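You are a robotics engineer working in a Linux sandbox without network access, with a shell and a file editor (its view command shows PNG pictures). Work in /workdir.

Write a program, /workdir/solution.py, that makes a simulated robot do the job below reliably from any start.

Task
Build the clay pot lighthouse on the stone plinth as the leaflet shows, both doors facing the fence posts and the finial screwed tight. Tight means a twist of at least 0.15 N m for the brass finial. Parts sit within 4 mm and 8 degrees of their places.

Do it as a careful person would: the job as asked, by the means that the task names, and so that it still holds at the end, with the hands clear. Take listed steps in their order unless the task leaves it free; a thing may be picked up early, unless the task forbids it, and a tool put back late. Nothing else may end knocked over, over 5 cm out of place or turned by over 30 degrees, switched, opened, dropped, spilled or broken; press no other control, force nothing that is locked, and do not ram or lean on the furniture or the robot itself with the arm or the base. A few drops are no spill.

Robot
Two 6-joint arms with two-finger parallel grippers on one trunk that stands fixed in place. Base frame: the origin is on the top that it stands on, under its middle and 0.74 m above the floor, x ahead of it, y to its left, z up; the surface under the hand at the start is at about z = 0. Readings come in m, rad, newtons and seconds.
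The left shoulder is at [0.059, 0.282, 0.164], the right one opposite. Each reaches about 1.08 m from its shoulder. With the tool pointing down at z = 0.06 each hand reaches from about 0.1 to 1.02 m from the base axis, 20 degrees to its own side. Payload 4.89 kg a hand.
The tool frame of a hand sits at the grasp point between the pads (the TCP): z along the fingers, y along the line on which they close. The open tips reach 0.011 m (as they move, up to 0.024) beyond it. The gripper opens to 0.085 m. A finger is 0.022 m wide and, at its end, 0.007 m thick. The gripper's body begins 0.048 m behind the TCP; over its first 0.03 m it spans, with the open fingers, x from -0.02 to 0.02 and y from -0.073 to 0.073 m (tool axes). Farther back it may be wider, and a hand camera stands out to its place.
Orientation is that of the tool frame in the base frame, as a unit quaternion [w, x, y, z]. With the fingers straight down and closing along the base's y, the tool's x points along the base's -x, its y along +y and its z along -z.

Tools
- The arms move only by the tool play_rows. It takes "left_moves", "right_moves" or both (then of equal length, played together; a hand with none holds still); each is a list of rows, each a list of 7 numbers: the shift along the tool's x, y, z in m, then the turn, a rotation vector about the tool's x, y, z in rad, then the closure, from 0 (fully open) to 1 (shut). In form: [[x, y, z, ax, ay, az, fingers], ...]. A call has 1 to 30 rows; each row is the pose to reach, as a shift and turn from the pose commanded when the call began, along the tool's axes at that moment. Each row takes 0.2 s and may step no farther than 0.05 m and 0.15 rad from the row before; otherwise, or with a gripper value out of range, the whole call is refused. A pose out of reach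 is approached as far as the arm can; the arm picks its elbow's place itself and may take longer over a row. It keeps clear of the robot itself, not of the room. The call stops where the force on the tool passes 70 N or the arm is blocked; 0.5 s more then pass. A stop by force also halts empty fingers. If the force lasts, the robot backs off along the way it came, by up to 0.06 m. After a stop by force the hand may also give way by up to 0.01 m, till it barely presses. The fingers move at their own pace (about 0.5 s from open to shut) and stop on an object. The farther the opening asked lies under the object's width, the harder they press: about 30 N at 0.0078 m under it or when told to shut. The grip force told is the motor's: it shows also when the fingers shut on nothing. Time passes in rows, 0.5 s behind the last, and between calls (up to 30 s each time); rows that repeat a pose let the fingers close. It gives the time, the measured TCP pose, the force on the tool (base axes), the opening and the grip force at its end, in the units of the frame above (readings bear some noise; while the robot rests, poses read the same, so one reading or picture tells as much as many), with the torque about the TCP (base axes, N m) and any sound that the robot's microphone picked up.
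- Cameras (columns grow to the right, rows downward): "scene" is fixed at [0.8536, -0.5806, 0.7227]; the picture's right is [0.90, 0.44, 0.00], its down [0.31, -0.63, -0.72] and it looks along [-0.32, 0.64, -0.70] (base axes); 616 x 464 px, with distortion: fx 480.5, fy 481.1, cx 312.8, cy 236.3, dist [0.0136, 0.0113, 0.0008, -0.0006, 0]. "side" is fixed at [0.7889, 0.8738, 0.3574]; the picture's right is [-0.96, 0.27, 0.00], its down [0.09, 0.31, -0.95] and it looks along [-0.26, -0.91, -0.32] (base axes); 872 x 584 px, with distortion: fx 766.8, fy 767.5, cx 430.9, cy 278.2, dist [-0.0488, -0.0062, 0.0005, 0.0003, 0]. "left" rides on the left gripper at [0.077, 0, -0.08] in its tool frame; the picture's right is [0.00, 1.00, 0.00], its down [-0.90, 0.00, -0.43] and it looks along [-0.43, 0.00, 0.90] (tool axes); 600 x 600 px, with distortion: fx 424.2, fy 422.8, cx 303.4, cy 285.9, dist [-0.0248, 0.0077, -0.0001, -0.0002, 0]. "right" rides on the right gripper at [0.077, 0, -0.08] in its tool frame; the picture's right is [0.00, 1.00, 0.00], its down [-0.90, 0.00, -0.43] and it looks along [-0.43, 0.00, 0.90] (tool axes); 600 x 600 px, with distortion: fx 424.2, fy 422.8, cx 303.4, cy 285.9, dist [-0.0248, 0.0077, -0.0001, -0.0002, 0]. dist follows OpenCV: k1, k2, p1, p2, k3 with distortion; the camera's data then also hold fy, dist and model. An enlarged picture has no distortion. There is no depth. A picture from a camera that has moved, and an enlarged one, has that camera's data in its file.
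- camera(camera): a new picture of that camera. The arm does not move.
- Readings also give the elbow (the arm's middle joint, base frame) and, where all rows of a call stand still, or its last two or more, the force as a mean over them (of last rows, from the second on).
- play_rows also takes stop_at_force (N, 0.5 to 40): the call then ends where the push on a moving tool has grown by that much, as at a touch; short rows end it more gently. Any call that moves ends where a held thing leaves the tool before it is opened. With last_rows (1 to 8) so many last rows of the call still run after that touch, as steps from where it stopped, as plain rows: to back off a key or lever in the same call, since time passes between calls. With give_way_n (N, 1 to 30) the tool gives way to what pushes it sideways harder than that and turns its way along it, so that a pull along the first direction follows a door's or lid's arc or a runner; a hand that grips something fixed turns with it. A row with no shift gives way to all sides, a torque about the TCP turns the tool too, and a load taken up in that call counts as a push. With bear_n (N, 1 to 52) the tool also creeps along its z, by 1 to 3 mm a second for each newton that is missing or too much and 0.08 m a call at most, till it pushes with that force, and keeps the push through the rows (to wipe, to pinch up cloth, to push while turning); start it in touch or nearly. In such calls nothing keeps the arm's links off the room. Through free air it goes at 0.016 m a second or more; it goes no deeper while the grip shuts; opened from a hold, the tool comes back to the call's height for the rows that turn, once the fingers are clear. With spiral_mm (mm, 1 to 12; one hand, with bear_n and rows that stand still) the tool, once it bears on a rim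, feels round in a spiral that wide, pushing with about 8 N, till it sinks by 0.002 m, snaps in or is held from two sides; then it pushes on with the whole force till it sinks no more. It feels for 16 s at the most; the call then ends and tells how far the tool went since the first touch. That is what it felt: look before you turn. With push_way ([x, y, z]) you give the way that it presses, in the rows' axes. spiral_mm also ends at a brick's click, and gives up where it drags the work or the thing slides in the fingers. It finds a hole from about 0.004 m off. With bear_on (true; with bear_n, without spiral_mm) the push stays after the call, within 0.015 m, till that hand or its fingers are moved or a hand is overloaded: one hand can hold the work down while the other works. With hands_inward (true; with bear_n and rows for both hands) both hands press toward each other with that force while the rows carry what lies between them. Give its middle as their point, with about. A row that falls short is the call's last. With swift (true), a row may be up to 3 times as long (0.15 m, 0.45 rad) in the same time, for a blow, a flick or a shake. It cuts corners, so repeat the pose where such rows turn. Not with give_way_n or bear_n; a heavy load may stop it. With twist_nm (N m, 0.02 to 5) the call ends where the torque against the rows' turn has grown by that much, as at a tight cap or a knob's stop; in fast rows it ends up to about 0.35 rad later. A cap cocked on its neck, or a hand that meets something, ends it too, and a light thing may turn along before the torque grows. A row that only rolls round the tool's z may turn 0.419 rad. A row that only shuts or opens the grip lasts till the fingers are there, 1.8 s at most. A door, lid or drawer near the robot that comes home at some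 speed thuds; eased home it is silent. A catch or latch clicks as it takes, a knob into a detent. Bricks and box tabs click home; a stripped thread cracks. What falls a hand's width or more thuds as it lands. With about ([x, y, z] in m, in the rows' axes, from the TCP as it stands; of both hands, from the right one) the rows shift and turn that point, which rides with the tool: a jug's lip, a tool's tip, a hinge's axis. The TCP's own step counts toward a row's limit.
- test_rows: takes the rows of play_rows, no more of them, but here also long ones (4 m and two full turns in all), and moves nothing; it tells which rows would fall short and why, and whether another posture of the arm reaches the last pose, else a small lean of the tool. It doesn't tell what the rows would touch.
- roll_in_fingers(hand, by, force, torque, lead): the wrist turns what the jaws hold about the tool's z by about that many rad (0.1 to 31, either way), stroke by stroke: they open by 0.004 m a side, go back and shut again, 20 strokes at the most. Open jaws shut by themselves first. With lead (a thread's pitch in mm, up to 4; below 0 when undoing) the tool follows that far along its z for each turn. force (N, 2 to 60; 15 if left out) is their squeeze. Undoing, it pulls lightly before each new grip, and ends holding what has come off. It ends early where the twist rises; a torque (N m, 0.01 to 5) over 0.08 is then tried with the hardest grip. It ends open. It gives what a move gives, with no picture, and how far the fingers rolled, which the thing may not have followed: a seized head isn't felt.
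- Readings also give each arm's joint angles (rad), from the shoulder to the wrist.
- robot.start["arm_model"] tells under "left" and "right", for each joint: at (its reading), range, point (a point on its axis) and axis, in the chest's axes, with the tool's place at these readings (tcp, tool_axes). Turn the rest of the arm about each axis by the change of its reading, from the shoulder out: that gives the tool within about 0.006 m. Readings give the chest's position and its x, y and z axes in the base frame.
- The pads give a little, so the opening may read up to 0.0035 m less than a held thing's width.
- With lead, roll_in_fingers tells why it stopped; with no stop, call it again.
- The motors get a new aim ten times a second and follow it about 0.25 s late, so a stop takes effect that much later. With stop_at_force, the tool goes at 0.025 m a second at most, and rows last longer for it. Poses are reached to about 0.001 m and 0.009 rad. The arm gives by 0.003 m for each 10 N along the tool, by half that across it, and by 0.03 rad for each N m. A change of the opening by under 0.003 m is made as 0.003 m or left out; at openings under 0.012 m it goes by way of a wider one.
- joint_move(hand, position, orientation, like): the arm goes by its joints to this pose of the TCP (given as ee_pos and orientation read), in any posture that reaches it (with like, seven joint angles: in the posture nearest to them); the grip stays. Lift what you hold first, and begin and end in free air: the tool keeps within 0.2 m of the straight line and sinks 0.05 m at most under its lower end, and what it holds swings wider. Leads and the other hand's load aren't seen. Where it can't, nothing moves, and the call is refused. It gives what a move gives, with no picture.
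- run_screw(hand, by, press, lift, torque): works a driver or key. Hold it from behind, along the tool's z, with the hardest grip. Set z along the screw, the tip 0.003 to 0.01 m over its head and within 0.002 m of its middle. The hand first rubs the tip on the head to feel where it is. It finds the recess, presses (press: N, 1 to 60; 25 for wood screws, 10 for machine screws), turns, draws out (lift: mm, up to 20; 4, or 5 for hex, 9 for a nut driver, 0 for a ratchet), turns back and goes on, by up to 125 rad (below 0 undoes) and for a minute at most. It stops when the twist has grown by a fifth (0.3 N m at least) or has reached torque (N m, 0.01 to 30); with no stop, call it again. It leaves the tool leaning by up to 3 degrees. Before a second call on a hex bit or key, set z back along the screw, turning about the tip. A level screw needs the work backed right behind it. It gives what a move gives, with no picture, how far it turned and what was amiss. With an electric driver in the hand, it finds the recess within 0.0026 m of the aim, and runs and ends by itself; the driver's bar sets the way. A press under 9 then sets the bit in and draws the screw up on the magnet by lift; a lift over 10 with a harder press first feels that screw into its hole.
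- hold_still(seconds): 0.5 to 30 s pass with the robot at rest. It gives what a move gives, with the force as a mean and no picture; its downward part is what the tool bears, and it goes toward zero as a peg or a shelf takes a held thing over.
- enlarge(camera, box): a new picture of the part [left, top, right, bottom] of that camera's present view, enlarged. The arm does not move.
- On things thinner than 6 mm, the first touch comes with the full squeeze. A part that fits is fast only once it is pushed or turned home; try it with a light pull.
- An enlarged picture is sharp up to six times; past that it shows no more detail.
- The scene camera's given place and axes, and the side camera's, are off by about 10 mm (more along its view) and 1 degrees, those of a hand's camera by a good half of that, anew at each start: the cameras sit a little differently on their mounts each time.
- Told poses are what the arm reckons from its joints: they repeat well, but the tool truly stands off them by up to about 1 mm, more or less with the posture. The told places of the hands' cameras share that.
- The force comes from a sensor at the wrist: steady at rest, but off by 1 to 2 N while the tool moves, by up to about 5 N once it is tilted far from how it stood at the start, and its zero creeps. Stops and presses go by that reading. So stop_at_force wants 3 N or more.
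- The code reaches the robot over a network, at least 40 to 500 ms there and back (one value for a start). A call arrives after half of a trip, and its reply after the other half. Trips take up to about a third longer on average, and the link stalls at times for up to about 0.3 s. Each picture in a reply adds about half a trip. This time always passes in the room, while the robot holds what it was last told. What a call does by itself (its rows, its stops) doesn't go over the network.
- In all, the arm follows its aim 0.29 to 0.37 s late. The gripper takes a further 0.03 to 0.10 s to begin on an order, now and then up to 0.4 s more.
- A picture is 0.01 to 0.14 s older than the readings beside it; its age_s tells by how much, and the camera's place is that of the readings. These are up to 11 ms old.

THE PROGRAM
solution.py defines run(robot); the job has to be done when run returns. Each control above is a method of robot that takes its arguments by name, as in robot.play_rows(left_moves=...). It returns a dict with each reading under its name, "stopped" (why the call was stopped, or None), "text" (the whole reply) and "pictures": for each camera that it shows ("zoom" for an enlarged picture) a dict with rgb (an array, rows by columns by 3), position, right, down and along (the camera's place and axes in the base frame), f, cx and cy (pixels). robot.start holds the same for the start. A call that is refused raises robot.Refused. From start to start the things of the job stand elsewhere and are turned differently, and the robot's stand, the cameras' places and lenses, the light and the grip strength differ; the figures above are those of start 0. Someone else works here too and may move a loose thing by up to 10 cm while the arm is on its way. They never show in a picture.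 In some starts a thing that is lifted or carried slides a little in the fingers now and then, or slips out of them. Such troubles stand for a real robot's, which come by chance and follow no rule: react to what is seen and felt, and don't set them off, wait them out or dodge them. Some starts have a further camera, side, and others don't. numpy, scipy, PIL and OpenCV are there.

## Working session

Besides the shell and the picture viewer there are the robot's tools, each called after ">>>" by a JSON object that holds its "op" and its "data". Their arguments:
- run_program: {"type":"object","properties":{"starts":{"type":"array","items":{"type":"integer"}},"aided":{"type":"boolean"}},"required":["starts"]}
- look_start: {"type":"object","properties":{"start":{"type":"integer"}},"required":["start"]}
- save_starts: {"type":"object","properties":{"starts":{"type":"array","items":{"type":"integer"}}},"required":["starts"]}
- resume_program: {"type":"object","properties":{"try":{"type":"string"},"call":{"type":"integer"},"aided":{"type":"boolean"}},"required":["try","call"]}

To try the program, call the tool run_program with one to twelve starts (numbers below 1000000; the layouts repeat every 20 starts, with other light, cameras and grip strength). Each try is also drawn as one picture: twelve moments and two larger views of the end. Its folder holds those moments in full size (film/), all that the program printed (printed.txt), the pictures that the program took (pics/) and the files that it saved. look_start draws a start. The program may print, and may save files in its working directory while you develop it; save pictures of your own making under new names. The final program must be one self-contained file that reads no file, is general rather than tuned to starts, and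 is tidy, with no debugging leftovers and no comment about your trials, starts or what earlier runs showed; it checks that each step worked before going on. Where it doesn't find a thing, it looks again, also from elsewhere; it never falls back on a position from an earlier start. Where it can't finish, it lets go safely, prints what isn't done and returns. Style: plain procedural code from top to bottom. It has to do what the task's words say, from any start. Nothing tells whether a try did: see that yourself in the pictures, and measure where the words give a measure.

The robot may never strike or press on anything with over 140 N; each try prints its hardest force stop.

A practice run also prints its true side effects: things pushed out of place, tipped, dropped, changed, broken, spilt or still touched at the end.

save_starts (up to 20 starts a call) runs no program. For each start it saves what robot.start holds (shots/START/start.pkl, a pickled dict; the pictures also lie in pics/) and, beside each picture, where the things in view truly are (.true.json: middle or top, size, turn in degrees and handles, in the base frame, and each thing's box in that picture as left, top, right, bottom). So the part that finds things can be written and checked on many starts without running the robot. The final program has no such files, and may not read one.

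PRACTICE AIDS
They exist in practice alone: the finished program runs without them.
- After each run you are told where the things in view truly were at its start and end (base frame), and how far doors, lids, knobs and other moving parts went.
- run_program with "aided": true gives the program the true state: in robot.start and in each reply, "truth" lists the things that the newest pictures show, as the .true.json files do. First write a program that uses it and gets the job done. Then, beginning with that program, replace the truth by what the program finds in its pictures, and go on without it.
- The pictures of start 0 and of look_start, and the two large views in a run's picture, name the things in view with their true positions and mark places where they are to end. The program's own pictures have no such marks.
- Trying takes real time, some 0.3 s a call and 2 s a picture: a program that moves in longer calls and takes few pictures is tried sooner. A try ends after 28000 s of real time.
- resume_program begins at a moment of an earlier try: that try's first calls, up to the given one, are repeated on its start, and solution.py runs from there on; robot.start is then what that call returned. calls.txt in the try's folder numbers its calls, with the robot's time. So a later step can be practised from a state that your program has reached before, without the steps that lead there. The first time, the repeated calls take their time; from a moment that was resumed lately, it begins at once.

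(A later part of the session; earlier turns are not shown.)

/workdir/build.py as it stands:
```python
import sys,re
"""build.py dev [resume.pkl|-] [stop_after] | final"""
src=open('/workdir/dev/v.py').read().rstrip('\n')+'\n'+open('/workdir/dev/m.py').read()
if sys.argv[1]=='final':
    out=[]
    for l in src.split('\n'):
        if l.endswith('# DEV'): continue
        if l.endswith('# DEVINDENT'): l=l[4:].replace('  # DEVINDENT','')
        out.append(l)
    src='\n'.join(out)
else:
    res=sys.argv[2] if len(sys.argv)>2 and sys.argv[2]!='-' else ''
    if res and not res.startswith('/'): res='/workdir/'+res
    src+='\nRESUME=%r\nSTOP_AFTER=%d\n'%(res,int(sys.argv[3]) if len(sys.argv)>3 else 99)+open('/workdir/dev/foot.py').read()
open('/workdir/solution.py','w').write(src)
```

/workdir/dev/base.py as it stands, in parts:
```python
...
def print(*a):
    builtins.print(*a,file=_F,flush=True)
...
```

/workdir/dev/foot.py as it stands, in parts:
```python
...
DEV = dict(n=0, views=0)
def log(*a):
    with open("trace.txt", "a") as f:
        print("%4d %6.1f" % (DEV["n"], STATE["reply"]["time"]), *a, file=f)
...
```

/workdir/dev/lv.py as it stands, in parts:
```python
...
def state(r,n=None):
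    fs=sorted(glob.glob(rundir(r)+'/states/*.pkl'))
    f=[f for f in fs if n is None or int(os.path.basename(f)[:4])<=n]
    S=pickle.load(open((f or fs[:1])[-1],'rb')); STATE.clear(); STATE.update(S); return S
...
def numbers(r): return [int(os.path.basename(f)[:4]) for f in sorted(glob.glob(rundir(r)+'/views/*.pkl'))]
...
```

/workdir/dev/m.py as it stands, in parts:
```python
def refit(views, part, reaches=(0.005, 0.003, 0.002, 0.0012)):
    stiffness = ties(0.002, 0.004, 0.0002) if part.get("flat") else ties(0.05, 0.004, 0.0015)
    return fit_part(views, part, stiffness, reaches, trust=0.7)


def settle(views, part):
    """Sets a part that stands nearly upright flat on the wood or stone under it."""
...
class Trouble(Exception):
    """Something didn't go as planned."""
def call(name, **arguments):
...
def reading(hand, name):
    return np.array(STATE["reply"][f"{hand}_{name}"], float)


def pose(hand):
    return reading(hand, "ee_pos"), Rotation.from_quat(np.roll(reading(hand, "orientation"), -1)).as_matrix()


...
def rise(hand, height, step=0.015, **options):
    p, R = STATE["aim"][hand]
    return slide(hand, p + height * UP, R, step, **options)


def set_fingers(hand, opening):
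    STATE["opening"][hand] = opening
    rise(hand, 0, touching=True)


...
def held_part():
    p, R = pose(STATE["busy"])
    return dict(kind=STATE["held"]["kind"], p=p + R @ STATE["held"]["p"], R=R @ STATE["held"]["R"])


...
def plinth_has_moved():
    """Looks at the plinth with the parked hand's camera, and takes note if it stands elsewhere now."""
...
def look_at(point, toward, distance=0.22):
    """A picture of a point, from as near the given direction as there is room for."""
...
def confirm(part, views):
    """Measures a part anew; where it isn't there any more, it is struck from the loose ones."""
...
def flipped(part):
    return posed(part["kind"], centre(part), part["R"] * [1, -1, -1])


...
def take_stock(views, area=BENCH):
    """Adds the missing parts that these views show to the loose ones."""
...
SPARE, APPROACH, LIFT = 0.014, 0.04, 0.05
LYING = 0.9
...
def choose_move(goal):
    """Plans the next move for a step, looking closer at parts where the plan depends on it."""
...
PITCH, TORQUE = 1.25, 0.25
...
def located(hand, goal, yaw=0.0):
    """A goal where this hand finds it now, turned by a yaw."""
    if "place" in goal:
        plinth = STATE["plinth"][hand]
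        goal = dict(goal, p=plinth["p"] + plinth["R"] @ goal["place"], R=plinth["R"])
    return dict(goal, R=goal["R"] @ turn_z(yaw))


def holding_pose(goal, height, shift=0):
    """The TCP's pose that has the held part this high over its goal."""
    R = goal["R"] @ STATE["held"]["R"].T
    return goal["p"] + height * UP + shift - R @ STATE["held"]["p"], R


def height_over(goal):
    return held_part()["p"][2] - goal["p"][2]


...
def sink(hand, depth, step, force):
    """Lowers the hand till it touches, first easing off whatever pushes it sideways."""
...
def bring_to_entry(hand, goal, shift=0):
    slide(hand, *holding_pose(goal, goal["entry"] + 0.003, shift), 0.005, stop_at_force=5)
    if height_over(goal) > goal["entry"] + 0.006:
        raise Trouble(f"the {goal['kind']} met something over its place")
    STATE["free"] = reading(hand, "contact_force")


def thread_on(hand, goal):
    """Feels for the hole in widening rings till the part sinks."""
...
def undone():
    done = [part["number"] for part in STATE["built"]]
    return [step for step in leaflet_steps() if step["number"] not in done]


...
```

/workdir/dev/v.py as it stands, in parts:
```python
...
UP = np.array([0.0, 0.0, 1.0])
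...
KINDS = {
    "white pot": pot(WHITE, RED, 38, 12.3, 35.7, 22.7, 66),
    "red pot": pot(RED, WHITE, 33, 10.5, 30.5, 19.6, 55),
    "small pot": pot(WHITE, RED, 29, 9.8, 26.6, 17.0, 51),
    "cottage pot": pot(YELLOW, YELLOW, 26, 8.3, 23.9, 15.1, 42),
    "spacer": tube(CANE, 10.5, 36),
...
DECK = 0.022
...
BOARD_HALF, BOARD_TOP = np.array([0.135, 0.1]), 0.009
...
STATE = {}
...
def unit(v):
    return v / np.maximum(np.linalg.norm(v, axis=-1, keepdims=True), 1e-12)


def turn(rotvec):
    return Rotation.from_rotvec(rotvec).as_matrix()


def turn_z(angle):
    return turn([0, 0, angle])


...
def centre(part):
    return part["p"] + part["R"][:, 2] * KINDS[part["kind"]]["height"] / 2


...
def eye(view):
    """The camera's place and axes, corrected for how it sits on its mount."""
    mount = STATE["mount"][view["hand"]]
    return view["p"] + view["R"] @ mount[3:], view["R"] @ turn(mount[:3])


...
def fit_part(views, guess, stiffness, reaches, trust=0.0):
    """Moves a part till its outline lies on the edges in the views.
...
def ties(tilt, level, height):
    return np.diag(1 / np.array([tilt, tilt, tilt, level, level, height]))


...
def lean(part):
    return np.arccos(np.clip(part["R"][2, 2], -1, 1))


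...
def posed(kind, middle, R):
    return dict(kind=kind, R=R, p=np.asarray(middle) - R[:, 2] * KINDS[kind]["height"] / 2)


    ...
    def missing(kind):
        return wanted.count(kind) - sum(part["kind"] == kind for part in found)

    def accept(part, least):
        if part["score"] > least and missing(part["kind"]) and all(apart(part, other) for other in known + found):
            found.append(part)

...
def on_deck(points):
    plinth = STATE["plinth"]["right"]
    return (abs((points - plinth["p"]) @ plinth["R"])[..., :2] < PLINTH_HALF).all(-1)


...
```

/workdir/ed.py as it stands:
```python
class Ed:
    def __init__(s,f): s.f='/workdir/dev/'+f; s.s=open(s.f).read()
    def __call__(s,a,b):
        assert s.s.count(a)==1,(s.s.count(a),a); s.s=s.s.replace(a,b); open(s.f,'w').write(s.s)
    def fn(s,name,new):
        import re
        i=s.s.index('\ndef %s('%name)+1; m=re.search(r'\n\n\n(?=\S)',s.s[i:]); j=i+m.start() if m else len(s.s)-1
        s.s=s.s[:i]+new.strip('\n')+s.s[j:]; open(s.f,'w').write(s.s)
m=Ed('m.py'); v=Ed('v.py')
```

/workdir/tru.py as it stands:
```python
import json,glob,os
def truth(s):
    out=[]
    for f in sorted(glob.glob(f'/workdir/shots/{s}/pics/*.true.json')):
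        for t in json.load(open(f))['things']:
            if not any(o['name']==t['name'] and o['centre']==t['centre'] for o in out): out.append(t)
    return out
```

```bash
cd /workdir && cat > /tmp/p.py <<'E'
from ed import *
v('''    return max((fit_part(views, part, ties(0.1, 0.01, 0.003), narrow) for part in tries),
               key=lambda part: part["score"])
''','''    best = best_scored(fit_part(views, part, ties(0.1, 0.01, 0.003), narrow) for part in tries)
    return dict(best, score=best["score"] - 0.1 * fallen)
''')
v('''def best_fit(views''','''def best_scored(fits):
    return max(fits, key=lambda fit: fit["score"])


def best_fit(views''')
v('''                    if part["views"] > 1:
                        doubtful.append(dict(part, score=part["score"] - 0.1 * fallen))
                        accept(doubtful[-1], 0.72)
''','''                    if not fallen and 0.48 < part["score"] < 0.82:
                        part = best_scored([part, best_fit(views, kind, point, True)])
                    if part["views"] > 1:
                        doubtful.append(part)
                        accept(part, 0.72)
''')
m.fn('examine','''
def likeness(views, part):
    """How well a pose agrees with the views, when it may shift a little in each of them."""
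    shifted = [dict(part, p=part["p"] + shift * part["R"][:, 2]) for shift in np.linspace(-0.003, 0.003, 5)]
    return np.mean([max(refit([view], guess, (0.002, 0.0012, 0.0008, 0.0008))["score"] for guess in shifted)
                    for view in views])


def examine(part):
    """Measures a part that leans or lies from two sides, and makes sure which of its ends is which."""
    aside, views = unit(np.cross(part["R"][:, 2], UP)), []
    for slant in (0.4, 0.15):
        views += [look_at(centre(part), UP + side * slant * aside, distance=0.19) for side in (-1, 1)]
        confirm(part, views)
        if lean(part) < LYING:
            break
        lead = likeness(views, part) - likeness(views, flipped(part))
        log("ends %.2f" % lead)  # DEV
        if lead < 0:
            part.update(refit(views, flipped(part)))
        if abs(lead) > 0.1 or part["kind"] in REVERSIBLE:
            break
    part.update(settle(views, part), examined=True, door=False)
''')
m('''DOORS = ("white pot", "cottage pot")
''','''DOORS, REVERSIBLE = ("white pot", "cottage pot"), ("spacer", "bead")
''')
m('''part["kind"] in ("spacer", "bead") and''','''part["kind"] in REVERSIBLE and''')
m('''        new = max(new, far, key=lambda plinth: plinth["score"])''','''        new = best_scored([new, far])''')
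m('''    slid = max((fit_part([view], dict(guess, p=guess["p"] - drop * UP), loose,
                         (0.006, 0.004, 0.003, 0.002, 0.001, 0.001), trust=0.75) for drop in (0, 0.005, 0.011)),
               key=lambda fit: fit["score"])''','''    slid = best_scored(fit_part([view], dict(guess, p=guess["p"] - drop * UP), loose,
                                (0.006, 0.004, 0.003, 0.002, 0.001, 0.001), trust=0.75) for drop in (0, 0.005, 0.011))''')
m('''    if slid["score"] > part["score"] + 0.1:
        part = slid
    if part["score"] > 0.4:''','''    if slid["score"] > max(part["score"] + 0.1, 0.55):
        part = slid
    if part["score"] > 0.45:''')
m('''    return part["score"] > 0.4
''','''    return part["score"] > 0.2
''')
m('''(40, 39, 9, 1), (60, 33, 0, 2), (70, 33, 2, 2)],''','''(40, 39, 9, 1), (60, 33, 0, 2), (70, 33, 2, 2),
             (50, 28, -1, 3), (-50, 28, -1, 3)],''')
m('''    if seen["score"] < 0.45 or np''','''    if seen["score"] < 0.5 or np''')
m.fn('seat','''
def seat(hand, goal):
    """Takes the part straight down till it rests."""
    touches = 0
    for _ in range(14):
        height = height_over(goal)
        log("seat", (held_part()["p"] - goal["p"]) * 1000, reading(hand, "contact_force") - STATE["free"])  # DEV
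        if height < 0.007:
            sink(hand, height + 0.004, 0.0008, 5)
            touches += 1
            log("seated", (held_part()["p"] - goal["p"]) * 1000, reading(hand, "contact_force") - STATE["free"])  # DEV
            if height_over(goal) < 0.0025 or touches > 2 or "place" not in goal:
                return
        elif not sink(hand, min(height - 0.005, 0.04), 0.004, 12 if "place" in goal else 5):
            if "place" not in goal and height_over(goal) < 0.025:
                return
    raise Trouble(f"the {goal['kind']} sticks")
''')
m.fn('screw_tight','''
def screw_tight(hand, goal):
    """Turns the finial down the rod's thread till the wrist feels the torque, with the finial low.

    Where the pads slip on the seated finial, less torque is asked for, but still enough."""
    low, torque, STATE["held"] = holding_pose(goal, 0)[0][2], TORQUE, None
    STATE["opening"][hand] = 2 * KINDS["finial"]["radius"] + SPARE
    for by in (20, 13, 8, 6, 6, 6, 6, 6):
        stopped = call("roll_in_fingers", hand=hand, by=by, lead=PITCH, torque=torque)["stopped"]
        height = pose(hand)[0][2] - low
        log("screw", stopped, STATE["reply"].get("fingers rolled"), "%.1f" % (height * 1000), torque)  # DEV
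        if "torque asked" in str(stopped) and height < 0.0035:
            print(f"The finial took a twist of {torque:.2f} N m.")
            return
        if stopped and height >= 0.0035:
            call("roll_in_fingers", hand=hand, by=-3, lead=-PITCH)
        elif height < -0.0005:
            torque = max(torque - 0.04, LEAST_TORQUE)
            set_fingers(hand, STATE["opening"][hand])
            rise(hand, 0.0005 - height)
    raise Trouble("the finial doesn't get tight")
''')
m('''PITCH, TORQUE = 1.25, 0.25''','''PITCH, TORQUE, LEAST_TORQUE = 1.25, 0.25, 0.17''')
m('''    if goal.get("screw"):
        if not held["on_rod"]:
            bring_to_entry(hand, goal)
            for _ in range(2):
                sink(hand, height_over(goal) - goal["entry"] + 0.004, 0.0008, 4)
                log("thread", (held_part()["p"] - goal["p"] - goal["entry"] * UP) * 1000, reading(hand, "contact_force") - STATE["free"])  # DEV
        screw_tight(hand, goal)
    else:
        if "place" in goal:
            thread_on(hand, goal)
        seat(hand, goal)
''','''    if "place" in goal and not held["on_rod"]:
        (meet_thread if goal["screw"] else thread_on)(hand, goal)
        if plinth_has_moved():
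            raise Trouble(f"the {goal['kind']} has missed the plinth")
    (screw_tight if goal.get("screw") else seat)(hand, goal)
''')
m('''def screw_tight(hand''','''def meet_thread(hand, goal):
    """Sets the finial lightly on the rod's tip."""
    bring_to_entry(hand, goal)
    for _ in range(2):
        touched = not sink(hand, height_over(goal) - goal["entry"] + 0.005, 0.0008, 4)
        log("thread", touched, (held_part()["p"] - goal["p"] - goal["entry"] * UP) * 1000, reading(hand, "contact_force") - STATE["free"])  # DEV
    if not touched and height_over(goal) < goal["entry"] - 0.0045:
        raise Trouble("the finial doesn't meet the rod")


def screw_tight(hand''')
m('''        for _ in range(10):
            checkpoint''','''        for _ in range(16):
            checkpoint''')
E
python3 /tmp/p.py 2>&1 || (cd /workdir && PYTHONPATH=. python3 /tmp/p.py); python3 build.py dev; grep -h -E "thread \[[ -][0-9 .-]*\] \[[^]]*\]$" runs/01[78]*/trace.txt | head -30; grep -h screw runs/01[78]*/trace.txt
```

```text
 276  525.5 thread [-0.1 -0.3 -2. ] [-1.6  0.   0.8]
 278  528.5 thread [-0.1 -0.3 -1.9] [-0.7 -0.2  0.8]
 289  517.6 thread [ 0.2  0.1 -1.6] [1.  0.8 0. ]
 291  520.3 thread [ 0.2  0.1 -1.6] [1.2 0.7 0.4]
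 278  445.3 thread [-0.1 -0.5 -0.7] [ 0.4 -0.1  0.1]
 279  446.9 thread [-0.1 -0.7 -2.1] [ 0.3 -0.3  0.3]
 307  586.0 thread [-0.1  0.9 -1.8] [0.2 0.3 0.9]
 308  587.5 thread [-0.1  0.9 -1.8] [-0.1  0.5  0.8]
 272  445.7 thread [-0.2  0.4 -1.9] [-1.5  0.5  0.4]
 274  448.2 thread [-0.1  0.4 -1.9] [-0.4  0.   0.9]
 303  639.7 thread [ 0.2 -0.3 -1.6] [-0.8  0.1  1.2]
 304  641.6 thread [ 0.2 -0.4 -1.6] [-1.   0.   1.8]
 319  606.7 thread [ 0.3  0.3 -1.5] [-0.3  1.9  1.2]
 321  609.7 thread [ 0.3  0.3 -1.6] [0.  0.1 1.2]
 281  541.7 thread [ 0.1  0.4 -1.8] [ 0.3 -0.1  0.5]
 282  543.5 thread [ 0.1  0.4 -1.8] [ 0.9 -0.4  0.7]
 281  519.7 thread [ 0.   0.  -1.6] [ 0.9 -0.7  0. ]
 282  521.3 thread [ 0.   0.  -1.6] [ 1.  -0.3  0.7]
 296  520.2 thread [-0.2  0.2 -1.8] [-0.2  2.   1.1]
 298  522.8 thread [-0.1  0.2 -1.8] [ 0.4 -0.3  1.3]
 279  495.8 thread [-0.2  0.5 -2. ] [ 1.  -0.2  1.1]
 280  497.4 thread [-0.2  0.5 -2. ] [ 0.3 -0.3  1.4]
 291  529.4 thread [ 0.1  0.4 -1.8] [-0.2  2.2  0. ]
 293  532.2 thread [ 0.1  0.3 -1.8] [0.4 0.5 0.8]
 279  589.9 screw None 18.151 2.8 0.25
 280  644.8 screw the twist at the wrist rose to the torque asked for 11.17 1.6 0.25
 292  584.2 screw None 18.5 2.6 0.25
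 293  641.2 screw the twist at the wrist rose to the torque asked for 11.1 0.2 0.25
 280  510.3 screw None 17.802 3.1 0.25
 281  567.6 screw the twist at the wrist rose to the torque asked for 11.572 0.3 0.25
 309  651.1 screw None 19.897 2.2 0.25
 310  706.9 screw the twist at the wrist rose to the torque asked for 9.442 -0.4 0.25
 275  510.2 screw None 18.326 3.3 0.25
 276  566.5 screw the twist at the wrist rose to the torque asked for 11.135 1.2 0.25
 305  704.2 screw None 18.326 2.4 0.25
 306  760.3 screw the twist at the wrist rose to the torque asked for 11.135 -0.0 0.25
 322  674.7 screw None 20.001 3.5 0.25
 323  728.7 screw the twist at the wrist rose to the torque asked for 9.617 2.2 0.25
 283  607.4 screw None 18.151 2.2 0.25
 284  663.3 screw the twist at the wrist rose to the torque asked for 11.135 -0.6 0.25
 283  586.7 screw None 17.802 4.1 0.25
 284  649.0 screw None 12.531 0.2 0.25
 285  732.2 screw None 9.948 -0.8 0.25
 288  756.5 screw None 6.004 0.2 0.25
 289  770.2 screw the twist at the wrist rose to the torque asked for 0.349 0.2 0.21
 299  586.6 screw None 18.85 2.6 0.25
 300  643.8 screw the twist at the wrist rose to the torque asked for 10.647 0.7 0.25
 281  561.8 screw None 19.373 1.1 0.25
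 282  618.6 screw the twist at the wrist rose to the torque asked for 9.809 -0.9 0.25
 294  594.0 screw None 18.151 2.3 0.25
 295  648.5 screw the twist at the wrist rose to the torque asked for 11.153 -0.1 0.25
```

```bash
cd /workdir && PYTHONPATH=. python3 - <<'E'
from ed import *
m('''"torque asked" in str(stopped) and height < 0.0035''','''"torque asked" in str(stopped) and height < 0.004''')
m('''stopped and height >= 0.0035''','''stopped and height >= 0.004''')
E
python3 build.py dev; cat > /tmp/a.py <<'E'
from dev.lv import *
import time
S=state('018_start39',460)
part=S['loose'][0]
goal=located('right',undone()[0])
pl=choose_move(goal); print(pl['cost'],pl['hand'],pl['grip']['tilt'],pl['goal']['p'])
for r in ('018_start28','017_start4'):
    S=state(r,43); S['loose']=[]; STATE['loose']=[]
    ns=[k for k in numbers(r) if k<=43]
    views=[view(r,k) for k in ns[:6]+ns[10:16]]
    t=time.time(); take_stock(views); print(time.time()-t)
E
python3 -c "import sys; sys.path.insert(0,'/workdir'); exec(open('/tmp/a.py').read())"
```

```text
24.823844203598618 left -50 [0.5 0.1 0. ]
found white pot [ 338.1 -305.5   38.3] lean 7.5 score 0.98 False False
found red pot [655.6 125.3  27.7] lean 0.0 score 0.80 True False
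found small pot [ 534.3 -129.5   34.8] lean 0.0 score 0.99 True False
found saucer [406.2 279.   15.9] lean 0.0 score 0.98 True False
found cottage pot [ 654.2 -214.8   27. ] lean 9.3 score 0.97 False False
found cottage roof [558.3 293.   21.2] lean 0.0 score 1.00 True False
found lantern roof [466.  426.9   7.3] lean 158.8 score 0.82 False False
found bead [480.1 305.   22. ] lean 0.0 score 0.89 True False
found finial [480.1 364.8  21.1] lean 0.0 score 0.98 True False
found spacer [676.  -52.9  18. ] lean 0.0 score 0.94 True False
found spacer [665.4 -10.3  18. ] lean 0.0 score 0.94 True False
found post [293.9 348.   22. ] lean 0.0 score 0.89 True False
found post [302.2 413.4  22. ] lean 0.0 score 0.89 True False
found post [591.2 373.1  31.1] lean 0.0 score 0.90 True False
found post [388.7 415.2  22. ] lean 0.0 score 0.59 True False
16.252776384353638
found white pot [ 446.5 -426.7   33. ] lean 0.0 score 0.88 True True
found red pot [ 564.9 -327.3   36.5] lean 0.1 score 0.88 True False
found small pot [ 648.4 -134.5   31. ] lean 10.1 score 0.97 False False
found saucer [639.  426.4   7. ] lean 0.0 score 0.94 True False
found cottage pot [ 663.6 -338.2   21.1] lean 0.0 score 0.89 True False
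found cottage roof [428.8 454.4  12.2] lean 0.0 score 1.00 True False
found lantern roof [452.5 178.4  17.1] lean 0.0 score 0.95 True False
found bead [479.5 255.5  22.1] lean 0.0 score 0.92 True False
found finial [479.2 315.3  21.1] lean 0.0 score 0.95 True False
found spacer [ 396.3 -301.3   27. ] lean 0.0 score 0.91 True False
found spacer [ 381.8 -155.6   27. ] lean 0.0 score 0.86 True False
found post [510.  390.4  22.2] lean 0.0 score 0.89 True False
found post [667.4 259.1  22.1] lean 0.0 score 0.97 True False
found post [369.4 204.6  31.1] lean 0.0 score 0.86 True False
found post [656.8 150.    7.6] lean 90.2 score 0.64 False False
13.701560735702515
```

```bash
cd /workdir && cat > /tmp/a.py <<'E'
from dev.lv import *
import time
bf=M.best_fit
def spy(views,kind,point,fallen):
    f=bf(views,kind,point,fallen)
    if kind in('post','lantern roof'): print('  ',kind,fallen,point*1000,centre(f)*1000,'lean %.0f score %.2f views %d'%(np.degrees(lean(f)),f['score'],f['views']))
    return f
M.best_fit=spy
for r in ('018_start28',):
    S=state(r,43); S['loose']=[]; STATE['loose']=[]
    ns=[k for k in numbers(r) if k<=43]
    views=[view(r,k) for k in ns[:6]+ns[10:16]]
    M.log=lambda *a:None
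    t=time.time(); take_stock(views); print(time.time()-t)
E
python3 -c "import sys; sys.path.insert(0,'/workdir'); exec(open('/tmp/a.py').read())"
```

```text
   lantern roof False [466. 428.   8.] [466.4 428.3   8.9] lean 2 score 0.81 views 5
   lantern roof True [466. 428.   8.] [466.  426.9   7.3] lean 159 score 0.82 views 5
   post False [292. 348.  35.] [293.1 348.5  22. ] lean 3 score 0.77 views 4
   post True [292. 348.  35.] [305.4 340.   31.8] lean 70 score 0.33 views 4
   post False [302. 414.  35.] [302.1 413.5  22.2] lean 1 score 0.82 views 4
   post False [392. 440.   8.] [390.8 435.1  23. ] lean 2 score 0.63 views 3
   post True [392. 440.   8.] [390.9 437.9   7.8] lean 101 score 0.35 views 3
   post False [388. 410.   8.] [388.9 414.   20.7] lean 8 score 0.64 views 4
   post True [388. 410.   8.] [388.8 415.5   9.6] lean 87 score 0.45 views 4
   post False [594. 376.  35.] [590.9 373.   32.1] lean 0 score 0.89 views 6
   post False [516. -44.  30.] [514.6 -42.2  33.2] lean 5 score 0.27 views 8
   post False [384.  -8.  30.] [387.3  -8.7  38.9] lean 16 score 0.47 views 7
   post False [430. 168.  30.] [430.6 165.9  39.4] lean 7 score 0.33 views 5
   post False [530.  20.  42.] [530.4  21.4  42.6] lean 6 score 0.49 views 7
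   post True [530.  20.  42.] [532.3  21.5  24.2] lean 87 score 0.32 views 7
   post False [560. 132.  30.] [559.3 132.1  36.8] lean 11 score 0.28 views 9
   post False [516. -26.  57.] [517.7 -25.5  40.6] lean 7 score 0.40 views 8
   post False [392.   6.  57.] [390.3   3.7  38.9] lean 13 score 0.31 views 7
   post True [392. 440.   8.] [390.9 437.9   7.8] lean 101 score 0.35 views 3
   post True [388. 410.   8.] [388.8 415.5   9.6] lean 87 score 0.45 views 4
   post True [516. -44.  30.] [516.8 -36.8  22.4] lean 107 score 0.36 views 8
   post True [384.  -8.  30.] [386.1  -0.3  20.8] lean 108 score 0.38 views 7
   post True [430. 168.  30.] [429.9 162.3  23.3] lean 87 score 0.20 views 6
   post True [530.  20.  42.] [532.3  21.5  24.2] lean 87 score 0.32 views 7
16.5494966506958
```

```bash
cd /workdir && PYTHONPATH=. python3 - <<'E'
from ed import *
v.fn('rest_poses','''
def rest_poses(kind, fallen):
    """Axes and centre of a part that stands on a point, or else lies on its side across it."""
    radius, height = KINDS[kind]["radius"], KINDS[kind]["height"]
    if not fallen:
        return [(np.eye(3), height / 2 * UP)]
    slope = 0.27 if "pot" in kind else 0.0
    return [(turn_z(a) @ turn([0, np.pi / 2 + slope, 0]), turn_z(a) @ [shift, 0, radius - slope * height / 2])
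            for a in np.arange(12) * np.pi / 6 for shift in ((0, 0.3 * height) if height > 3 * radius else (0,))]
''')
v('''    poses = rest_poses(kind) if fallen else [(np.eye(3), KINDS[kind]["height"] / 2)]
    level = DECK if on_deck(point) else BOARD_TOP / 2
    tries = [fit_part(views, posed(kind, [*point[:2], level + height], R), ties(0.1, 0.01, 0.003), wide)
             for R, height in poses]
''','''    ground = np.r_[point[:2], DECK if on_deck(point) else BOARD_TOP / 2]
    tries = [fit_part(views, posed(kind, ground + middle, R), ties(0.1, 0.01, 0.003), wide)
             for R, middle in rest_poses(kind, fallen)]
''')
v('''            tries = missing(kind) + (5 if fallen else 8)
''','''            topples = KINDS[kind]["height"] > 1.2 * KINDS[kind]["radius"]
            tries = topples * (missing(kind) + 5) if fallen else missing(kind) + 8
''')
v('''if not fallen and 0.48 < part["score"] < 0.82:''','''if topples and not fallen and 0.48 < part["score"] < 0.8:''')
E
python3 build.py dev; cat > /tmp/a.py <<'E'
from dev.lv import *
import time
from tru import truth
for r in sorted(glob.glob('runs/01[78]_*')):
    r=r[5:]
    S=state(r,43); old=S['loose']; STATE['loose']=[]
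    ns=[k for k in numbers(r) if k<=50]
    views=[view(r,k) for k in ns[:6]+ns[10:16]]
    M.log=lambda *a:None
    t=time.time(); take_stock(views); print(r,'%.0fs'%(time.time()-t),len(STATE['loose']),end=' ')
    for p in STATE['loose']:
        d=min(np.linalg.norm(centre(p)-centre(o)) for o in old if o['kind']==p['kind'])
        if d>0.001 or p['score']<0.75 or lean(p)>0.5: print('|',p['kind'],centre(p)*1000,'lean %.0f %.2f d %.1f'%(np.degrees(lean(p)),p['score'],d*1000),end=' ')
    print()
E
python3 -c "import sys; sys.path.insert(0,'/workdir'); exec(open('/tmp/a.py').read())"
```

```text
017_start10 7s 15 
017_start3 7s 15 
017_start4 12s 15 | post [660.4 150.    7.4] lean 93 0.73 d 3.6 
017_start7 4s 15 | post [588.6 473.3   8. ] lean 107 0.80 d 0.2 
018_start22 4s 15 
018_start25 4s 15 
018_start26 15s 15 | post [568.5 371.6   8.8] lean 95 0.85 d 0.0 
018_start28 8s 15 | post [389.7 424.2   9.2] lean 74 0.86 d 15.6 
018_start29 6s 15 
018_start31 7s 15 
018_start32 29s 15 | post [242.2 269.4  22. ] lean 0 0.72 d 0.0 
018_start39 10s 15 | post [677.4 237.3   7.7] lean 101 0.83 d 3.6 
```

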